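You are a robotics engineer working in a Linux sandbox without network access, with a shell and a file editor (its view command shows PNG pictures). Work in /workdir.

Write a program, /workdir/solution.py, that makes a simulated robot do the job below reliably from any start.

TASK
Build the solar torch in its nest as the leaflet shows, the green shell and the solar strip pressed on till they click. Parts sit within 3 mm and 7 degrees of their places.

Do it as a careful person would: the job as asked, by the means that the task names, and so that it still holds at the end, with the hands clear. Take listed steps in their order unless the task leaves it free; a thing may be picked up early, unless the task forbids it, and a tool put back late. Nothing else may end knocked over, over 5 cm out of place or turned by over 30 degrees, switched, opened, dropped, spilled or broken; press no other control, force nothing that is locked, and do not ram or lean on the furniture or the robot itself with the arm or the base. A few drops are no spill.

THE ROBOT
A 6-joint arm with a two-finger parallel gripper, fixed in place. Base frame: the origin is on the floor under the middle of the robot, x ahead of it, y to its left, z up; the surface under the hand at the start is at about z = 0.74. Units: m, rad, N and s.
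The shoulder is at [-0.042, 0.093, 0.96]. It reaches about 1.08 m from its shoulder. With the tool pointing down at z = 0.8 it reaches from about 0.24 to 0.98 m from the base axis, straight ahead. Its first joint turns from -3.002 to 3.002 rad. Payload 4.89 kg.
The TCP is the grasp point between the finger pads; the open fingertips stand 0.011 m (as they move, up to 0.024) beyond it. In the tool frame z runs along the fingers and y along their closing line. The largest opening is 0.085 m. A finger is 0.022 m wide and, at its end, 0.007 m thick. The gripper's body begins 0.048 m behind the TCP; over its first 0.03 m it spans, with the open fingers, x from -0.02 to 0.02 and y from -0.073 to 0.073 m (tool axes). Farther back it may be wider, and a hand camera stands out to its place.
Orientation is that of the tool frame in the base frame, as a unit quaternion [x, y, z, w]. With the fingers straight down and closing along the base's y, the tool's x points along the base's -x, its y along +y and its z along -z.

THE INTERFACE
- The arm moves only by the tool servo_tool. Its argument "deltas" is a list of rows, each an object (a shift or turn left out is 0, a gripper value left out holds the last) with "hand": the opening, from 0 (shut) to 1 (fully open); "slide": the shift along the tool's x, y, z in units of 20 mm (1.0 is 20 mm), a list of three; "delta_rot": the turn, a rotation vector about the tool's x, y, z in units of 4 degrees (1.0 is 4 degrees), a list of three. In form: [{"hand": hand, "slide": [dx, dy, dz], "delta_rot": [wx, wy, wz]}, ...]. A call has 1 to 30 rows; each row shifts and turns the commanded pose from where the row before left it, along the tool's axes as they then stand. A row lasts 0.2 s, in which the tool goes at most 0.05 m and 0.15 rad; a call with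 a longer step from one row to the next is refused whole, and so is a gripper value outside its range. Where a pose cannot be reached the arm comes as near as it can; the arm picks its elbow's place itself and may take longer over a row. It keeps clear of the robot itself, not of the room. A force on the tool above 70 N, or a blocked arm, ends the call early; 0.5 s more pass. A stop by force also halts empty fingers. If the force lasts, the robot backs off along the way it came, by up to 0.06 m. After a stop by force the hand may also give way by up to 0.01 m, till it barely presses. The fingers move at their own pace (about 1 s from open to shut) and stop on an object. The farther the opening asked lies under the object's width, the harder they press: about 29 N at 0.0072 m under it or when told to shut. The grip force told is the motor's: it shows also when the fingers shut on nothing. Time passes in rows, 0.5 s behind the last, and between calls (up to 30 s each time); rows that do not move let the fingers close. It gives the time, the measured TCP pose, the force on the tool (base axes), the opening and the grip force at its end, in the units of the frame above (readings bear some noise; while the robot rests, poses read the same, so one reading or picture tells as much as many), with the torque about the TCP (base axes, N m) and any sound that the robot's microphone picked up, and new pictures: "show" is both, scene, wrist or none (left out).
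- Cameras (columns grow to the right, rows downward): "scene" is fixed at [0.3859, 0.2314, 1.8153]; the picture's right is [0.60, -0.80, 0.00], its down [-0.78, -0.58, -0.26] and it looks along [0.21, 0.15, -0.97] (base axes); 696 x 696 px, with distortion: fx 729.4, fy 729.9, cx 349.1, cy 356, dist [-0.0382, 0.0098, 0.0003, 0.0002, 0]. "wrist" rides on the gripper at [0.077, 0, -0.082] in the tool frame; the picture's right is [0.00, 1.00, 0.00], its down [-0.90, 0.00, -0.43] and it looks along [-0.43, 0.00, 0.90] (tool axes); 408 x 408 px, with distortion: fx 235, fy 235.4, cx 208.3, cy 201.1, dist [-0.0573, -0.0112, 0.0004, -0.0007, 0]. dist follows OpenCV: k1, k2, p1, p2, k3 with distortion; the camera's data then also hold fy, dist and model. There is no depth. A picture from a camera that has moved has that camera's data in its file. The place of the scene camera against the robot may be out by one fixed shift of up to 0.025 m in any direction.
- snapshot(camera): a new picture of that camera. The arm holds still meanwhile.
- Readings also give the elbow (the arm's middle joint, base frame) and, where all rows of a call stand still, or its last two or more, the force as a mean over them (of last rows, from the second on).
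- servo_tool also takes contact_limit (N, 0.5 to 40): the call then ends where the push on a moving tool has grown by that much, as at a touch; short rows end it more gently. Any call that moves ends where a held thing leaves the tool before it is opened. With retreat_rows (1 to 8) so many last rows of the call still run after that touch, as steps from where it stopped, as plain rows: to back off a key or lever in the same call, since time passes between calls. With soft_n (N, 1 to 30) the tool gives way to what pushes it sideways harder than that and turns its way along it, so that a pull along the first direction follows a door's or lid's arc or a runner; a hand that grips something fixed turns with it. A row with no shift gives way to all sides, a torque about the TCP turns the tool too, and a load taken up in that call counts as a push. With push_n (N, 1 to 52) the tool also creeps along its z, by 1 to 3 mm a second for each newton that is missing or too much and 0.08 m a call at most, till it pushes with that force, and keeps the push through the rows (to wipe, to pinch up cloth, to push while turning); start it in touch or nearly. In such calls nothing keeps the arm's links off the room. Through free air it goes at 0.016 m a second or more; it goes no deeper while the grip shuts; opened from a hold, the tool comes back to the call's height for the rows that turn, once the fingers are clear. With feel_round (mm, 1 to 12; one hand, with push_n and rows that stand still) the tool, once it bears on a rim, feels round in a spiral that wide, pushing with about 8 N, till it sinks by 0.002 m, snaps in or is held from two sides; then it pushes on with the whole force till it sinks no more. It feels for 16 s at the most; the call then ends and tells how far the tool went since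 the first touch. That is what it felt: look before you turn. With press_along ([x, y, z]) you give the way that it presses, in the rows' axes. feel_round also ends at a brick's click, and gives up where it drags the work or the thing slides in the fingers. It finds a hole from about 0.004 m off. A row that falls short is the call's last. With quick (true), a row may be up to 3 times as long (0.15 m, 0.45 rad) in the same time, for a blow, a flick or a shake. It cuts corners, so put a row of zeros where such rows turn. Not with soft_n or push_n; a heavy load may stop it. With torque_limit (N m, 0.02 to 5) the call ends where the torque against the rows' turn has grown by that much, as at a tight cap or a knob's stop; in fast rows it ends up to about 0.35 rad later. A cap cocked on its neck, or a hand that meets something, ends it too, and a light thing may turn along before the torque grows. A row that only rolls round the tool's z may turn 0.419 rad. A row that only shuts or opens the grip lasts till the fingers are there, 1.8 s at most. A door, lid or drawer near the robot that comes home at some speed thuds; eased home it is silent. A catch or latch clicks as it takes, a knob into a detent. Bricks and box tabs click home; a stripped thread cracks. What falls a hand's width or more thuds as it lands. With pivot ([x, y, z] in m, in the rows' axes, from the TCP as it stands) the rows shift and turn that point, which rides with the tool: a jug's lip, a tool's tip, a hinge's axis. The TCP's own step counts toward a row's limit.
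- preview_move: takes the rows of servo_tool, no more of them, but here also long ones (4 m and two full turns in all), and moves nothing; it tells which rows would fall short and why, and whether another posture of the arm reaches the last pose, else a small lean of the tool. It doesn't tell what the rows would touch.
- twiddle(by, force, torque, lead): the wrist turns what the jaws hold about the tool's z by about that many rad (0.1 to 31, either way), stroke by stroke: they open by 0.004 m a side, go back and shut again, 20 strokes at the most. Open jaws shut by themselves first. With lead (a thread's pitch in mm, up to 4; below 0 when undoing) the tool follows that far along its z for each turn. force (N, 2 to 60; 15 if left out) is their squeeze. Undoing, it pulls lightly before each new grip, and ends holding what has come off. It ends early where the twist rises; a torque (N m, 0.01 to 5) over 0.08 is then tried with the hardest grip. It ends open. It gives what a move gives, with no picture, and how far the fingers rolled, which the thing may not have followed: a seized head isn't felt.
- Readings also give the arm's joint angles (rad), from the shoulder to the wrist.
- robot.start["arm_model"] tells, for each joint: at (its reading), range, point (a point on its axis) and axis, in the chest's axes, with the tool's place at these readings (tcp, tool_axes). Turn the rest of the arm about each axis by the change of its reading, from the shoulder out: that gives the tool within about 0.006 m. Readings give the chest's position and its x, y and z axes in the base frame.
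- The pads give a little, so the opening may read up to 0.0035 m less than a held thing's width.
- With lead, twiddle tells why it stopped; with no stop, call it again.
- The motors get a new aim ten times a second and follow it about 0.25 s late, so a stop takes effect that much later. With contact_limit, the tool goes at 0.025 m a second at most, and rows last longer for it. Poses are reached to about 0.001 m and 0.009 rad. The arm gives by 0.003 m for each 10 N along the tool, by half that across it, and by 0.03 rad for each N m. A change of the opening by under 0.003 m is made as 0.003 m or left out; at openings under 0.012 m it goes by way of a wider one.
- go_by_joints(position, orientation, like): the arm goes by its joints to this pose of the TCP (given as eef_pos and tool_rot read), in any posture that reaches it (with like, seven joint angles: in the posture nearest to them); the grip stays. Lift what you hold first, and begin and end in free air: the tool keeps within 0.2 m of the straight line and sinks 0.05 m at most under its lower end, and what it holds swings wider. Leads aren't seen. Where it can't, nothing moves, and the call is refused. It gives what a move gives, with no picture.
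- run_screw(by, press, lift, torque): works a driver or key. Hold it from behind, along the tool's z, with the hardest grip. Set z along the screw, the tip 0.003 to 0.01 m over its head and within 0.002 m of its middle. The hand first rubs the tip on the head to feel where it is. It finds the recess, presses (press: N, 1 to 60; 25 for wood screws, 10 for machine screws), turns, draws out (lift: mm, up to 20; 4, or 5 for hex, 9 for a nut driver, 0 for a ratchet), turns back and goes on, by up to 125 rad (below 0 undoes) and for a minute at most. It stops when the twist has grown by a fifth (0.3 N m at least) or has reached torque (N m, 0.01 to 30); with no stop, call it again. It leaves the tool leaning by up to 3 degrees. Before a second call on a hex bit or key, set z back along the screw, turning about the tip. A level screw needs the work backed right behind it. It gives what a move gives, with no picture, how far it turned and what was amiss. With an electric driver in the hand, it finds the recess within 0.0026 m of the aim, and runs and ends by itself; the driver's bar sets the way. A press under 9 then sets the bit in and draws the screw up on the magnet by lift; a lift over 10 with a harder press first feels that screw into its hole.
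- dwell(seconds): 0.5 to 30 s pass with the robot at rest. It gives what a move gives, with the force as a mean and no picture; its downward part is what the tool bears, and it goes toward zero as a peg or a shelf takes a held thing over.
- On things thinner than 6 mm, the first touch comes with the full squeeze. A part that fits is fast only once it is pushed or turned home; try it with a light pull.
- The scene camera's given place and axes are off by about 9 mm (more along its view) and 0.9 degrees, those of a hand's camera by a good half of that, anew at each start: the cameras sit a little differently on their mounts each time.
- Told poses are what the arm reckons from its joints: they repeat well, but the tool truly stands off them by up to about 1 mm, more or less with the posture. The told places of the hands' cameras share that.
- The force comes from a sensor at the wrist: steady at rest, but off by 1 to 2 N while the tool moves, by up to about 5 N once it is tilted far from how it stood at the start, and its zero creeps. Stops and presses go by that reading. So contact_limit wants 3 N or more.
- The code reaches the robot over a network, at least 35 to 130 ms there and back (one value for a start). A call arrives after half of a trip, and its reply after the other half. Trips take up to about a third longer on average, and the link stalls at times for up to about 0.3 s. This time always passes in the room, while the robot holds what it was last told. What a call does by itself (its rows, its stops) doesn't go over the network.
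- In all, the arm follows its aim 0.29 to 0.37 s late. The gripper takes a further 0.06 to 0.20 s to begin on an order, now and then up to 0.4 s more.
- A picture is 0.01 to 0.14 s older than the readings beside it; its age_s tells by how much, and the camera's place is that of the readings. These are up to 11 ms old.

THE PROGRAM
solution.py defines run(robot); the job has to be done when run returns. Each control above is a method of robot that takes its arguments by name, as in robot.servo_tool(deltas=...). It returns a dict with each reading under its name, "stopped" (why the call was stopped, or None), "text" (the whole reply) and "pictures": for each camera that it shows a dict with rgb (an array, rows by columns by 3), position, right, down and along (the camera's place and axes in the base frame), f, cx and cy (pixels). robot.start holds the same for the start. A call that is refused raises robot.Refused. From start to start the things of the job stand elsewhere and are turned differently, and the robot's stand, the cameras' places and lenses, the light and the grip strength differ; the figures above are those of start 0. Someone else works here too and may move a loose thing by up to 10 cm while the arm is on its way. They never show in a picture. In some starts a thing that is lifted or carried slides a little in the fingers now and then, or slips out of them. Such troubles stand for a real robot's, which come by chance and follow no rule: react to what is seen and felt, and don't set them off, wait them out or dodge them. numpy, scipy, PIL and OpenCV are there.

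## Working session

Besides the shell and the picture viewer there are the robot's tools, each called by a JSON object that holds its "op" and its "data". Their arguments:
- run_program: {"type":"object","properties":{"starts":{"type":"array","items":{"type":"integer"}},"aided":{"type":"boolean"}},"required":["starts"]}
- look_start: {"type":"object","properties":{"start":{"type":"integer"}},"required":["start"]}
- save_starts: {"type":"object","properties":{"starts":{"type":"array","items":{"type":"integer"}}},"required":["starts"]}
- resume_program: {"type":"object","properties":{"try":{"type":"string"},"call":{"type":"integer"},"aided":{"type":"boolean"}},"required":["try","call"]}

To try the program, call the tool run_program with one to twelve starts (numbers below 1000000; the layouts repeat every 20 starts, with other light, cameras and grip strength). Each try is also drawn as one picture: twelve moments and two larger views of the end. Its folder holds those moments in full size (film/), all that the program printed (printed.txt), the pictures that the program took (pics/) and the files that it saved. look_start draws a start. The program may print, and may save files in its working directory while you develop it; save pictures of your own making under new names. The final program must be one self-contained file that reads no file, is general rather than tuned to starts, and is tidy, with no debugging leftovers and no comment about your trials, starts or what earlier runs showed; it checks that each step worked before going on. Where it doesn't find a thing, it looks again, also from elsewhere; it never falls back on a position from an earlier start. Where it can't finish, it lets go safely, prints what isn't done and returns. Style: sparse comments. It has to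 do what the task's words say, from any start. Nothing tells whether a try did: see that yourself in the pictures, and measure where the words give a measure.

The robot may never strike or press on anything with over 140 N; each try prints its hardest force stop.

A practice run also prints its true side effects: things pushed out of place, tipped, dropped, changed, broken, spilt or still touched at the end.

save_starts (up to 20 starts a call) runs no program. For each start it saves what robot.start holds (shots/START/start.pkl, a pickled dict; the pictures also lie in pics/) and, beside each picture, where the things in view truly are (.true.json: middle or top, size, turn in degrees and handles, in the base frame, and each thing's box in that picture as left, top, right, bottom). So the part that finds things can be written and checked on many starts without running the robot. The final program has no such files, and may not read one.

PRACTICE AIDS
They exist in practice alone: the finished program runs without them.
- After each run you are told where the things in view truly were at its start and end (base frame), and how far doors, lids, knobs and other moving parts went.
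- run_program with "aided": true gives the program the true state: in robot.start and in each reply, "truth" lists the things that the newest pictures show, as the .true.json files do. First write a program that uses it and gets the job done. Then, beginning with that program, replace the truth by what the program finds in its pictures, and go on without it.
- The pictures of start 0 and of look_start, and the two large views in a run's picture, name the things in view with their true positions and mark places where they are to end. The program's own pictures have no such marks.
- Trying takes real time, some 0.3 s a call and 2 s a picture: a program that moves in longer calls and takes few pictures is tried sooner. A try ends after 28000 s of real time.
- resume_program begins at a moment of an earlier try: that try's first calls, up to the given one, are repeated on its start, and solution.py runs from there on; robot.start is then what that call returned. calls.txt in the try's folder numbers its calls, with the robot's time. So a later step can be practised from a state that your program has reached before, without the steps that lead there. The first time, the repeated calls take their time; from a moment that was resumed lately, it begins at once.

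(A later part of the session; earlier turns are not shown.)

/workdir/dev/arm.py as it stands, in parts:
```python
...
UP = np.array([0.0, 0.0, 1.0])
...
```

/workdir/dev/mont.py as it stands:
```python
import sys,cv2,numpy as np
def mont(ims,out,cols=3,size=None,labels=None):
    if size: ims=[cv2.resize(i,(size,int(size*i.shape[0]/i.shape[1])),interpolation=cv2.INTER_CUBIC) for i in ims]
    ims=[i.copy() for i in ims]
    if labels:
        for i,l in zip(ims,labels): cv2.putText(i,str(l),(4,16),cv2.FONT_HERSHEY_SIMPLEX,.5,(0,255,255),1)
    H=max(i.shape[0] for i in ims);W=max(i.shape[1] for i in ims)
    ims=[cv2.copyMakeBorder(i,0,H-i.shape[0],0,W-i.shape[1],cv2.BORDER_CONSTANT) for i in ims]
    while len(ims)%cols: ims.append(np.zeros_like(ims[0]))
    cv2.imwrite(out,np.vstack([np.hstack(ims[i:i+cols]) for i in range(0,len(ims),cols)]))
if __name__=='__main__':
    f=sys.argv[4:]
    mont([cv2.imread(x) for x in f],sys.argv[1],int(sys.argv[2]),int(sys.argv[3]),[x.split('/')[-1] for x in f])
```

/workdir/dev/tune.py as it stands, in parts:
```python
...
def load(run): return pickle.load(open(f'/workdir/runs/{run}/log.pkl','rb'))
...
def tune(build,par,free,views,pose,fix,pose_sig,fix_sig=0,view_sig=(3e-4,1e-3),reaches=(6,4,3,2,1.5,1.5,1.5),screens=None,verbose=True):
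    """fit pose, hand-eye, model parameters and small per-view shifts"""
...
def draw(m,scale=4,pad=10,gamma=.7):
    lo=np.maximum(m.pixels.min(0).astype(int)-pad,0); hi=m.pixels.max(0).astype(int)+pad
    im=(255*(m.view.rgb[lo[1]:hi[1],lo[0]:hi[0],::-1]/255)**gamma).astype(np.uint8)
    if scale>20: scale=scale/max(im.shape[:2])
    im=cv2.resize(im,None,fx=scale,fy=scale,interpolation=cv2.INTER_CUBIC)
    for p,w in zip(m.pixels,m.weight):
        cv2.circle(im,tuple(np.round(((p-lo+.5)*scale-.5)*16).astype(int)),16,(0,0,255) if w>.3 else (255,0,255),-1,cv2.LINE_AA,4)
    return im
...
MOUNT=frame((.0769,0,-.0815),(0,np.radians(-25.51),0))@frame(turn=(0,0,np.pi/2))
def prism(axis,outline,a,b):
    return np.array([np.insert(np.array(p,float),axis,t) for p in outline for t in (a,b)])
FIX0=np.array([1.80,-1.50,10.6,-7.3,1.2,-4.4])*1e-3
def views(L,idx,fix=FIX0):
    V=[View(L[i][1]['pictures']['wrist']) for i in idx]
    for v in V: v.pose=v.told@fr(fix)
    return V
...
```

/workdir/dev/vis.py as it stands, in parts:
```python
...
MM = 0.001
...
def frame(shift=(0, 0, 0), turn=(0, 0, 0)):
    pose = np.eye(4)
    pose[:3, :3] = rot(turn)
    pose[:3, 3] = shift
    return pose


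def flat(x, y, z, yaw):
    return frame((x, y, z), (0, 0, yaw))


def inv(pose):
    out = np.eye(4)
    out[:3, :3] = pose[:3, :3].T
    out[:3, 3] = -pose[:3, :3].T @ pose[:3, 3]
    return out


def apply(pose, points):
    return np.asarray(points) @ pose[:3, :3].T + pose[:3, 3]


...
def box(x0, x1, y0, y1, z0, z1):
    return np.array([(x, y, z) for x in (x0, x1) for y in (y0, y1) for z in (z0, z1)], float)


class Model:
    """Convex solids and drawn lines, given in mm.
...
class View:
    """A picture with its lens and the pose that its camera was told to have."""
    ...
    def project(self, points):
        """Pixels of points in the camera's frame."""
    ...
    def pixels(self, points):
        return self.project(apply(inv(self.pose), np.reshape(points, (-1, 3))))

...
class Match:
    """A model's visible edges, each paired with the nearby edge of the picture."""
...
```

View /workdir/pics/a.png

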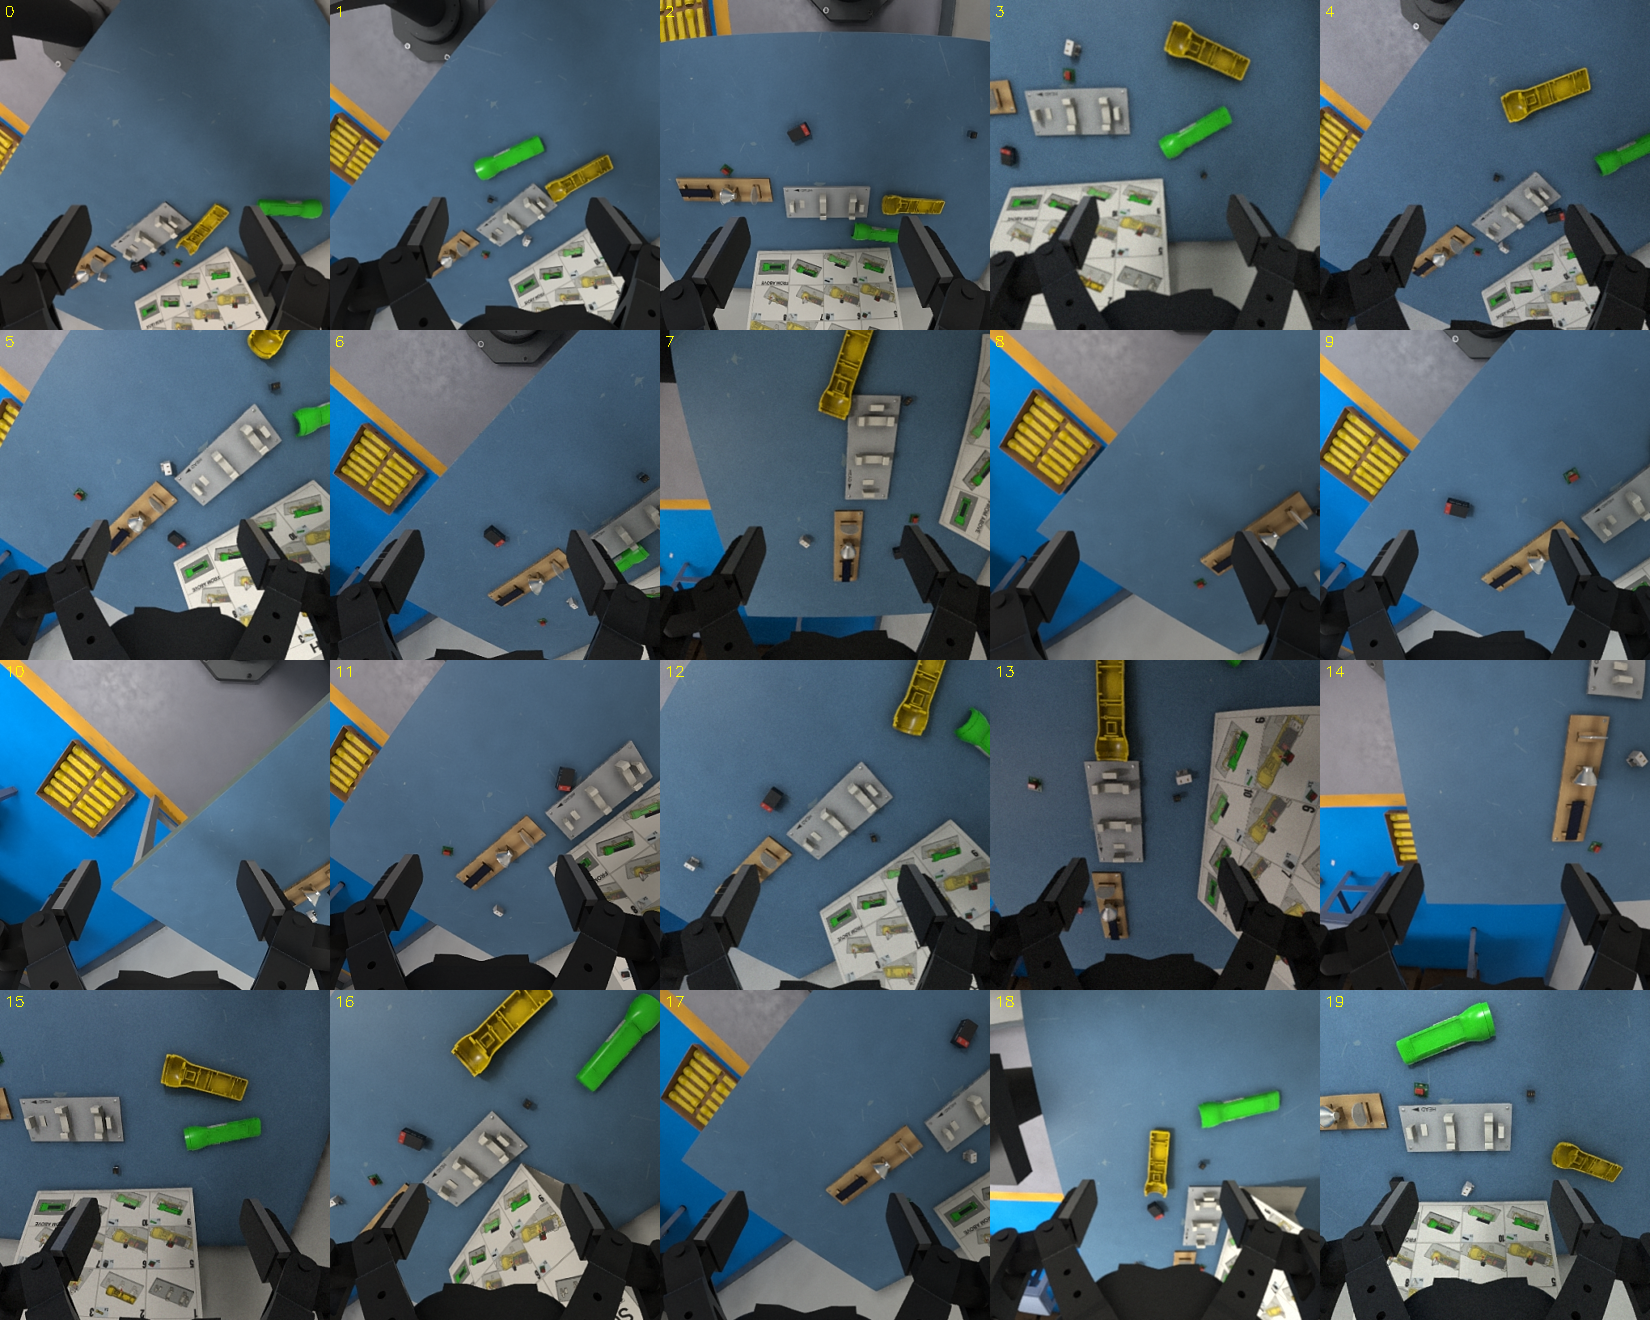

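```bash
cd /workdir/dev; cat > t1.py <<'E'
from tune import *
import json
for s in range(20):
    st=pickle.load(open(f'../shots/{s}/start.pkl','rb')); p=st['pictures']['wrist']
    v=View(p); T=frame(st['eef_pos'],Rotation.from_quat(st['tool_rot']).as_rotvec())
    m=inv(T)@v.told
    am=st['arm_model']
    print(s,m[:3,3]*1e3,np.degrees(Rotation.from_matrix(inv(MOUNT)[:3,:3]@m[:3,:3]).as_rotvec()),p['f'],p['cx'],p['cy'],st['chest position'])
print(p.keys()); print(am)
E
python t1.py
```

```text
0 [ 76.636   1.053 -80.853] [ 0.024 -0.004  0.011] 235.0 208.3 201.1 [0.0001, -0.0001, 0.9599]
1 [ 76.    0.6 -81. ] [ 0.08  -0.03  -0.117] 235.0 208.3 201.1 [0.0001, -0.0, 0.96]
2 [ 77.641  -1.245 -80.855] [0.005 0.081 0.055] 235.0 208.3 201.1 [0.0001, 0.0002, 0.9599]
3 [ 76.802   0.746 -80.8  ] [-0.058  0.077 -0.074] 235.0 208.3 201.1 [-0.0003, -0.0, 0.9601]
4 [ 76.498  -1.053 -80.9  ] [-0.045 -0.011 -0.036] 235.0 208.3 201.1 [0.0, 0.0, 0.96]
5 [ 75.8   0.2 -80.7] [0.098 0.041 0.018] 235.0 208.3 201.1 [-0.0002, 0.0001, 0.9597]
6 [ 77.844  -0.732 -80.956] [-0.025 -0.154  0.098] 235.0 208.3 201.1 [0.0001, -0.0, 0.9599]
7 [ 77.662   0.6   -80.845] [-0.027 -0.08   0.102] 235.0 208.3 201.1 [0.0001, -0.0001, 0.9601]
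8 [ 77.1  -0.9 -80.9] [ 0.024 -0.012  0.015] 235.0 208.3 201.1 [0.0, 0.0001, 0.9601]
9 [ 76.838  -0.6   -80.954] [ 0.01   0.006 -0.083] 235.0 208.3 201.1 [0.0001, -0.0001, 0.96]
10 [ 77.6  -0.5 -80.8] [-0.066  0.049  0.024] 235.0 208.3 201.1 [0.0, 0.0001, 0.96]
11 [ 77.4  -0.8 -80.9] [ 0.024  0.012 -0.024] 235.0 208.3 201.1 [0.0, -0.0, 0.96]
12 [ 76.797  -1.554 -80.7  ] [ 0.049 -0.019 -0.056] 235.0 208.3 201.1 [0.0, -0.0001, 0.96]
13 [ 76.1  -1.  -80.9] [-0.015  0.022  0.023] 235.0 208.3 201.1 [0.0001, 0.0002, 0.9599]
14 [ 76.     -0.739 -80.502] [ 0.036 -0.055  0.071] 235.0 208.3 201.1 [0.0001, -0.0001, 0.9599]
15 [ 76.   -0.5 -81. ] [-0.04   0.086  0.046] 235.0 208.3 201.1 [-0.0001, 0.0001, 0.9601]
16 [ 76.1   0.6 -80.9] [ 0.024  0.018 -0.041] 235.0 208.3 201.1 [0.0001, -0.0001, 0.9601]
17 [ 77.9    -0.761 -80.499] [-0.053  0.127  0.079] 235.0 208.3 201.1 [-0.0001, 0.0001, 0.9602]
18 [ 76.4   1.  -80.3] [-0.066 -0.034  0.002] 235.0 208.3 201.1 [0.0, 0.0001, 0.96]
19 [ 78.4   0.6 -80.6] [ 0.049  0.001 -0.005] 235.0 208.3 201.1 [-0.0001, -0.0, 0.96]
dict_keys(['position', 'right', 'down', 'along', 'f', 'cx', 'cy', 'fy', 'dist', 'model', 'age_s', 'rgb'])
{'at': [-0.57107, 0.01396, 0.0, 1.83766, 1.85179, 1.57097, -0.57072], 'range': [[-2.96706, 2.96706], [-1.65806, 1.95477], [0.0, 0.0], [0.03491, 2.86234], [-1.15192, 4.76475], [-2.96706, 2.96706], [-3.05433, 3.05433]], 'point': [[0.06, 0.0, 0.0], [0.1346, 0.1161, 0.0], [0.1346, 0.1161, 0.0], [0.0688, 0.0027, 0.425], [0.3857, -0.2009, 0.3163], [0.4543, -0.0941, 0.3163], [0.5384, -0.1481, 0.2163]], 'axis': [[0.0, 0.0, 1.0], [0.5405, 0.8413, 0.0], [0.0, 0.0, 0.0], [0.5405, 0.8413, 0.0], [-0.5405, -0.8413, 0.0], [-0.8413, 0.5405, -0.0002], [0.0, -0.0002, -1.0]], 'slides': [False, False, False, False, False, False, False], 'tcp':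 [0.5384, -0.1482, 0.0743], 'tool_axes': [[-1.0, 0.0003, 0.0], [0.0003, 1.0, -0.0002], [0.0, -0.0002, -1.0]]}
```

```bash
cd /workdir/dev; cat > t1.py <<'E'
from tune import *
import json,itertools
def pads(p):
    S=[];Ln=[]
    for s in (1,-1):
        e=11;g=42.65
        o=[(-11,e-37.5),(-11,e-3),(-8,e),(8,e),(11,e-3),(11,e-37.5)]
        S.append((prism(1,o,s*g,s*(g+6.65)),0))
        Ln.append(([(11,s*(g+1.5),z) for z in (e-3,e-37.5)],(1,0,0)))
        S.append((box(-13,13,s*(g+6.7),s*75,-60,e-6),0,0))
    return S,Ln
m=Model(*pads(0)); ims=[]
for s in range(20):
    st=pickle.load(open(f'../shots/{s}/start.pkl','rb')); p=st['pictures']['wrist']
    v=View(p); v.told=MOUNT
    g=cv2.GaussianBlur(np.log(v.image[...,0]+10),(0,0),1.5); gx=cv2.Sobel(g,-1,1,0); gy=cv2.Sobel(g,-1,0,1)
    M=Match(v,m,inv(MOUNT),1); best=[]
    for d in itertools.product(np.arange(-20,21,1.5),np.arange(-20,21,1.5),np.arange(-40,41,4)):
        px=v.project(apply(inv(MOUNT),M.points)-np.array(d)*MM).round().astype(int).clip(0,407)
        best.append((np.sqrt(np.abs(gx[px[:,1],px[:,0]]*M.normal[:,0]+gy[px[:,1],px[:,0]]*M.normal[:,1])).mean(),d))
    d=np.r_[np.array(max(best)[1])*MM,0,0,0]
    _,fix,_,M=tune(pads,{},[],[v],np.eye(4),d,0,[.02]*3+[.012]*3,view_sig=(1e-8,1e-8),reaches=(4,3,2,1.5,1.5),verbose=False)
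    print(s,st['finger_gap'],fix*1e3)
    if s in (0,5,18,3,13,19): ims.append(draw(M[0],600,30))
mont(ims,'../pics/a.png',3)
E
python t1.py
```

```text
0 0.0853 [ 3.136 -0.571 12.304  1.096 -7.144 -3.198]
1 0.0853 [-10.084   2.992   3.306   5.069  -6.791  -3.753]
2 0.0853 [ 1.938 -6.9   11.14  -0.471  6.78   2.617]
3 0.0851 [-4.495  1.604 -7.209 -0.86  10.37  -1.566]
4 0.085 [-3.831 -0.828  3.095 12.942  0.043  3.372]
5 0.0853 [-2.488  5.356 -8.818  5.323 -7.094  3.534]
6 0.0853 [ 3.433  0.072  7.731 -5.558 -5.933  7.914]
7 0.0851 [-3.489  1.521 -0.07  -4.966  6.999  5.332]
8 0.0851 [ 2.323  1.02  15.342 -2.444 -3.8   -3.507]
9 0.0852 [ 3.204 -1.056 -3.747 -3.67   3.849  3.921]
10 0.0852 [-0.134 -0.357  1.545 -2.419  1.153 -2.057]
11 0.0853 [ 6.498  3.414 -0.748  1.331  2.509 -1.036]
12 0.0851 [-0.735 -2.647  2.875 -2.496  5.362  0.326]
13 0.085 [ 4.652  1.188 -4.609  3.895 -3.823  3.037]
14 0.0852 [-0.735 -2.291  3.75  -1.798 -7.445  7.927]
15 0.0853 [-0.711 -4.047  3.976  0.645 -3.456 -8.043]
16 0.0851 [ 2.484  2.561 -2.182 -5.698  1.469 -3.473]
17 0.0851 [  6.336  -0.675   2.964   0.787   3.727 -12.166]
18 0.0851 [ -0.698   3.917 -12.537   0.822   5.158  -5.542]
19 0.0851 [ 2.849  4.87  -2.741 -0.262  2.952  9.203]
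```

View /workdir/pics/a.png

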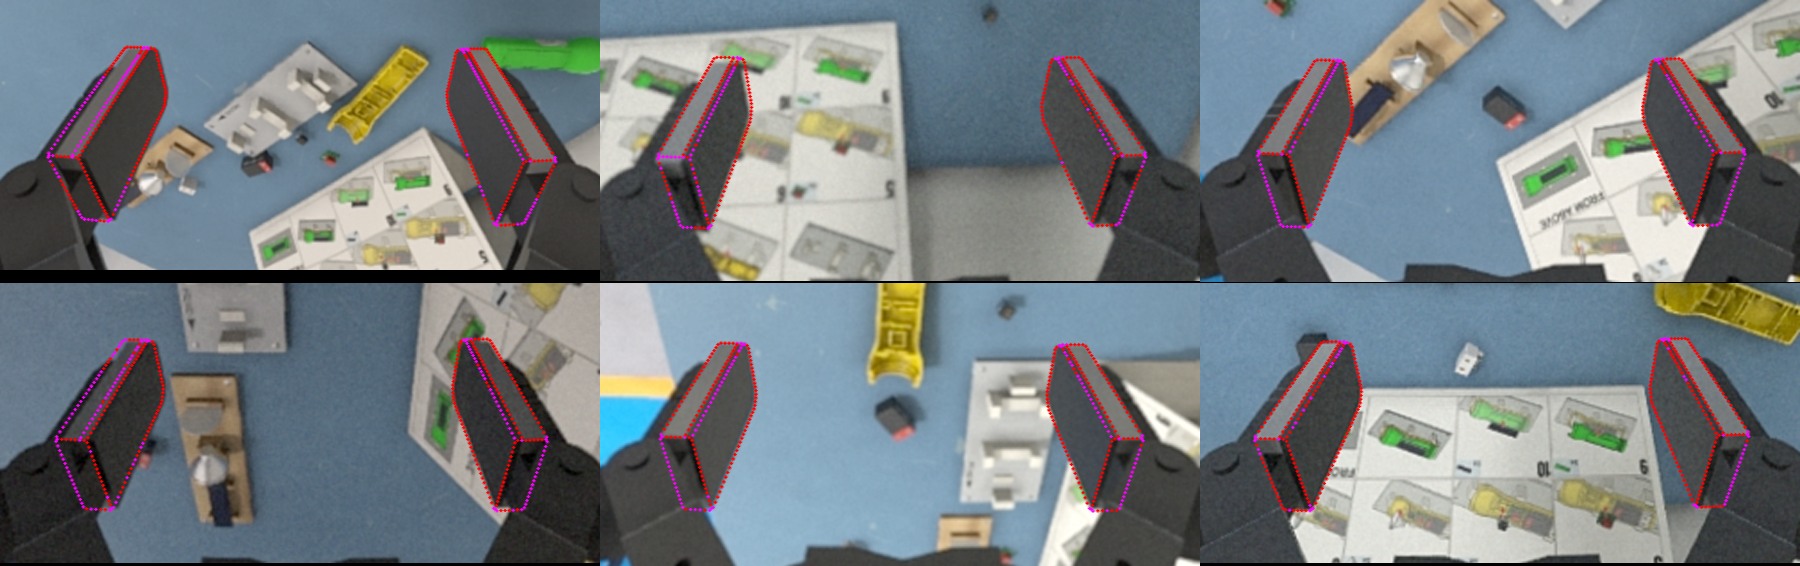

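```bash
cd /workdir/dev; cat > t1.py <<'E'
from tune import *
L=load('008_start0'); UP=(0,0,1)
V=views(L,range(37,45))
def rect(x0,x1,y0,y1,z): return ([(x0,y0,z),(x1,y0,z),(x1,y1,z),(x0,y1,z),(x0,y0,z)],UP)
ims=[]
for v in V:
    c=v.pixels([.661,.410,.75])[0].astype(int); im=(255*(v.rgb[c[1]-28:c[1]+28,c[0]-28:c[0]+28,::-1]/255)**.6).astype(np.uint8); ims.append(cv2.resize(im,None,fx=6,fy=6,interpolation=cv2.INTER_CUBIC))
mont(ims,'../pics/a.png',4)
E
python t1.py
```

```text
(no output)
```

View /workdir/pics/a.png

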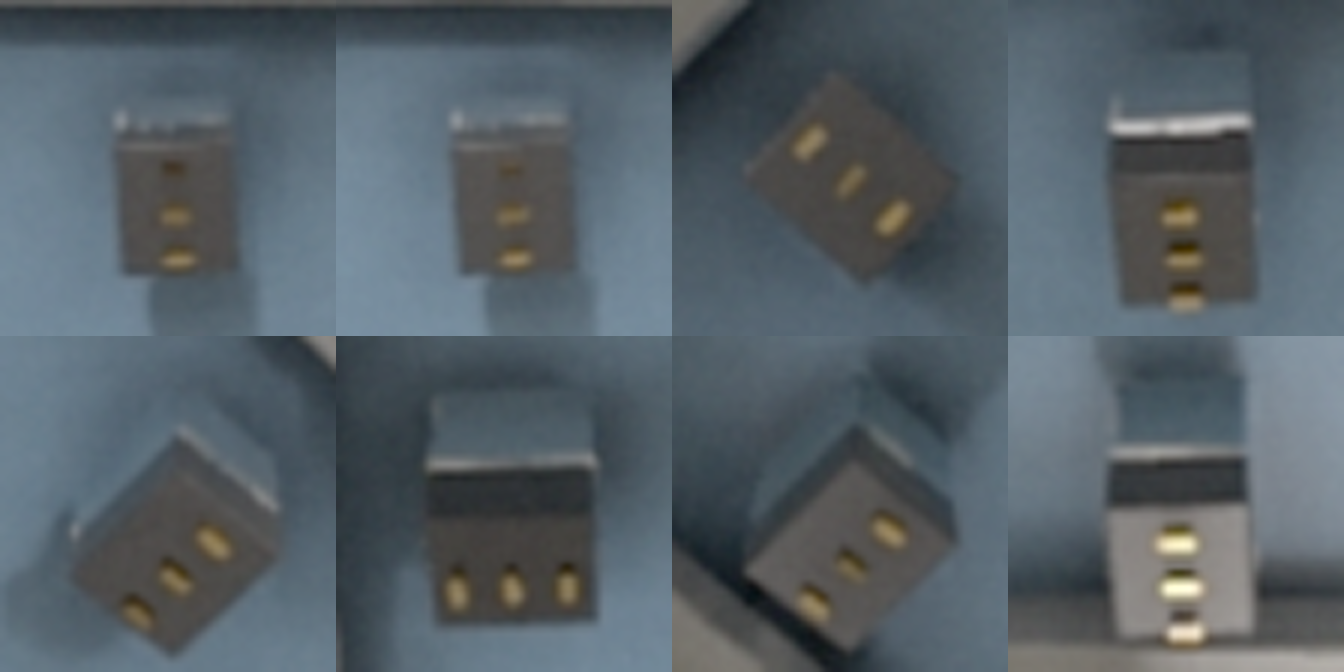

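```bash
cd /workdir/dev; cat > t1.py <<'E'
from tune import *
L=load('008_start0'); UP=(0,0,1)
V=views(L,range(37,45))
k=dict(view_sig=(1.5e-4,3e-4),screens=fing); ps=[.01,.01,1e-5,0,0,.05]
def sw(p):
    S=[(box(-p['a'],p['a'],-p['b'],p['b'],p['z0'],p['z1']),0),(box(-p['c'],p['c'],-p['d'],p['d'],0,p['z0']),0)]
    S+=[(box(x*p['x']-.5,x*p['x']+.5,-1.2,1.2,p['z1'],p['z2']),0) for x in (-1,0,1)]
    return S,[]
par=dict(a=7,b=5.8,z0=11.5,z1=17.5,c=7,d=6,x=4.5,z2=19.5)
_,_,_,M=tune(sw,par,list(par),V,flat(.6612,.4105,.74,np.radians(-132)),FIX0,ps,reaches=(4,3,2,2,1.5,1.5),**k)
ims=[draw(M[i],300,6) for i in (2,3,4,5,6,7)]
L=load('006_start0')
for ids,c in (((17,19,20,22,23,21),(.5505,-.05,.745)),((41,43,44,46,47,45),(.4525,0,.75)),((29,31,32,34,35,33),(.648,0,.75))):
  for v in views(L,ids):
    q=v.pixels(c)[0].astype(int); r=38 if c[0]>.5 else 52; im=(255*(v.rgb[q[1]-r:q[1]+r,q[0]-r:q[0]+r,::-1]/255)**.7).astype(np.uint8); ims.append(cv2.resize(im,(300,300),interpolation=cv2.INTER_CUBIC))
mont(ims,'../pics/a.png',6)
E
python t1.py
```

```text
med [0.224 0.359 0.22  0.248 0.116 0.123 0.265 0.255]
pose [661.179 410.527 740.   ] [   0.      0.   -132.02] fix [ 1.8 -1.5 10.6 -7.3  1.2 -4.4] sd [0. 0. 0. 0. 0. 0.]
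a=6.82(0.07), b=5.91(0.06), z0=12.89(0.18), z1=19.42(0.19), c=6.87(0.09), d=5.95(0.09), x=4.35(0.25), z2=19.62(0.51)
view shifts rms [0.053 0.06  0.002 0.03  0.026 0.001]
```

View /workdir/pics/a.png

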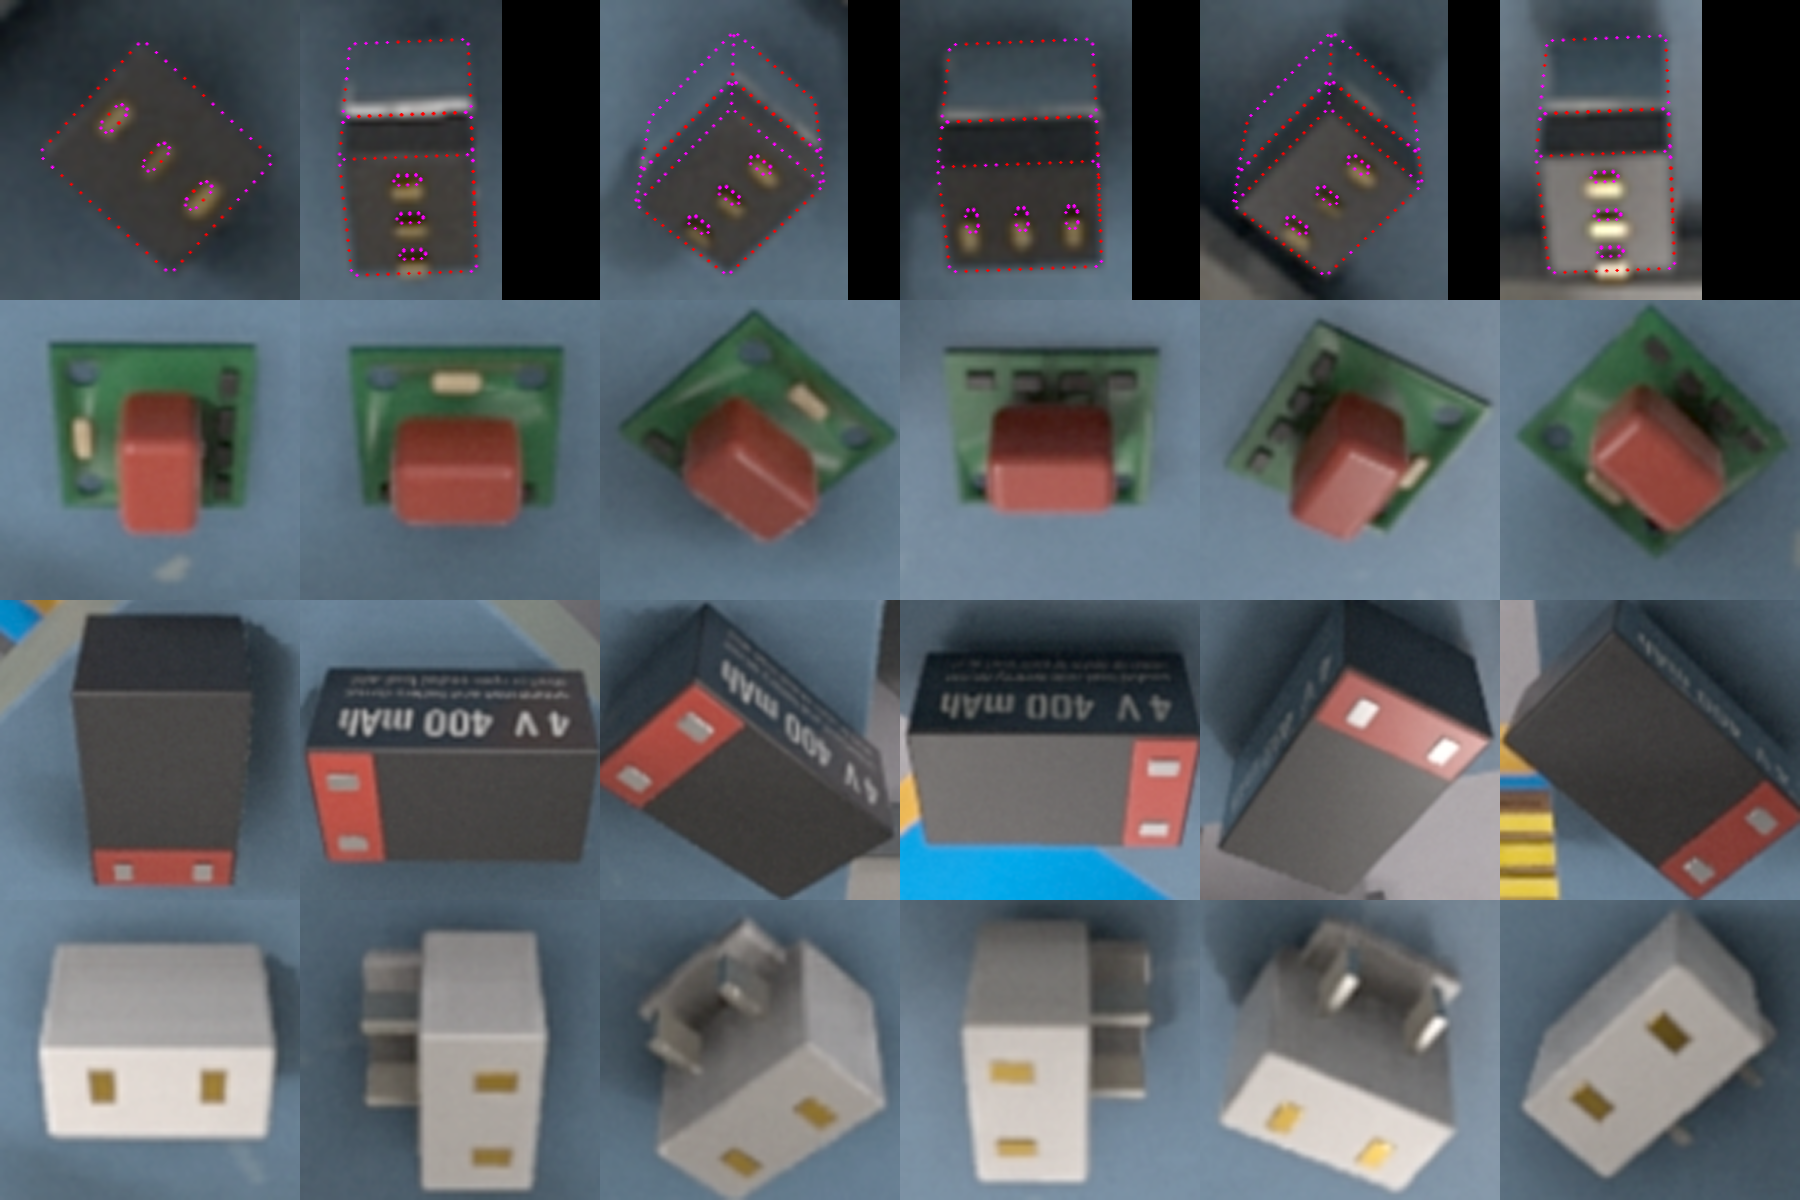

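```bash
cd /workdir/dev; cat > t1.py <<'E'
from tune import *
import json,glob
T={}
for s in range(20):
    d={}
    for f in glob.glob(f'../shots/{s}/pics/*.true.json'):
        for t in json.load(open(f))['things']: d[t['name']]=t
    T[s]=d
    out=[]
    for n in ('lower shell','upper shell','charging pin block','torch battery','circuit board','switch block','round lens','solar strip','leaflet'):
        if n in d:
            x,y=d[n]['centre'][:2]; out.append('%4.2f/%4d'%(np.hypot(x-.06,y),np.degrees(np.arctan2(y,x-.06))))
        else: out.append('    -    ')
    print('%2d'%s,'  '.join(out), d.get('round lens',{}).get('yaw'), d.get('leaflet',{}).get('size'))
pickle.dump(T,open('truth.pkl','wb'))
E
python t1.py
```

```text
 0 0.72/  45  0.86/  58  0.76/  16  0.75/  26  0.80/  34  0.73/  34  0.68/  18  0.76/   7      -     -45.0 None
 1 0.71/  47  0.55/  39  0.81/  30  0.67/  10  0.82/  20  0.62/  29  0.74/  17  0.83/   7      -     -45.0 None
 2 0.74/   9  0.85/   3  1.03/ -26  0.56/ -17  0.73/ -29  0.58/  23  0.75/ -22  0.82/ -33      -     -90.0 None
 3 0.41/   2  0.58/   0  0.47/ -31  0.78/ -36  0.52/ -30  0.69/   2  0.66/ -42  0.77/ -50  0.85/ -18 -90.0 [0.42, 0.193, 0.265]
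 4 0.47/  40  0.72/  47  0.81/  17  0.76/  29  0.82/  11  0.59/  21  0.75/   8  0.86/   0      -     -45.0 None
 5 0.47/  55  0.68/  50  0.58/  16  0.78/  14  0.63/  -3  0.55/  44  0.66/  12  0.75/   2  0.89/  27 -45.0 [0.42, 0.193, 0.265]
 6 0.60/  43  0.77/  18  0.88/   9  0.62/  -7  0.98/   4  0.52/  25  0.71/   6  0.83/  -2      -     -45.0 None
 7 0.53/  85      -      0.61/  44  0.85/  55  0.81/  62  0.66/  81  0.67/  55  0.77/  45  0.90/  78 0.0 [0.42, 0.193, 0.265]
 8 0.53/  42  0.66/  46  0.72/  34  0.96/  13  0.88/  -3  0.69/  14  0.68/   9  0.79/   0      -     -45.0 None
 9 0.54/  43  0.73/  62  0.79/  17  0.56/  -7  0.51/  17  0.76/  33  0.66/  12  0.75/   2      -     -45.0 None
10 0.52/  28  0.70/  32  0.86/   5  0.77/   9  0.75/  18  0.58/  11  0.71/   6  0.82/  -2      -     -45.0 None
11 0.67/  54  0.84/  57  0.94/   7  0.60/  25  0.73/   0  0.59/  50  0.70/  15  0.79/   4  0.83/  34 -45.0 [0.42, 0.193, 0.265]
12 0.53/  56  0.72/  57  0.67/  -4  0.53/  18  0.84/  -1  0.71/  33  0.66/  12  0.75/   2  0.90/  31 -45.0 [0.42, 0.193, 0.265]
13 0.55/  94  0.71/ 103  0.67/  84  0.57/  45  0.39/  78  0.67/  80  0.60/  56  0.70/  45  0.84/  78 0.0 [0.42, 0.193, 0.265]
14 0.47/  86  0.61/  99  0.77/  57  0.97/  57  0.87/  45  0.69/  73  0.67/  55  0.77/  45      -     0.0 None
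15 0.44/  -2  0.56/   2  0.93/ -44  0.89/ -51  0.60/ -49  0.69/ -18  0.69/ -45  0.81/ -52  0.85/ -16 -90.0 [0.42, 0.193, 0.265]
16 0.46/  38  0.62/  52  0.73/  -9  0.56/  12  0.66/   0  0.59/  35  0.71/   6  0.82/  -2  0.90/  20 -45.0 [0.42, 0.193, 0.265]
17 0.51/  46  0.66/  50  0.74/  25  0.47/  29  0.83/  13  0.68/  41  0.66/  12  0.75/   2      -     -45.0 None
18 0.46/  81  0.63/  95  0.61/  39  0.50/  64  0.78/  51  0.57/  82  0.70/  51  0.81/  42      -     0.0 None
19 0.61/   7  0.42/ -31  0.70/ -15  0.76/ -28  0.53/ -31  0.46/  -8  0.62/ -38  0.74/ -48  0.84/ -14 -90.0 [0.42, 0.193, 0.265]
```

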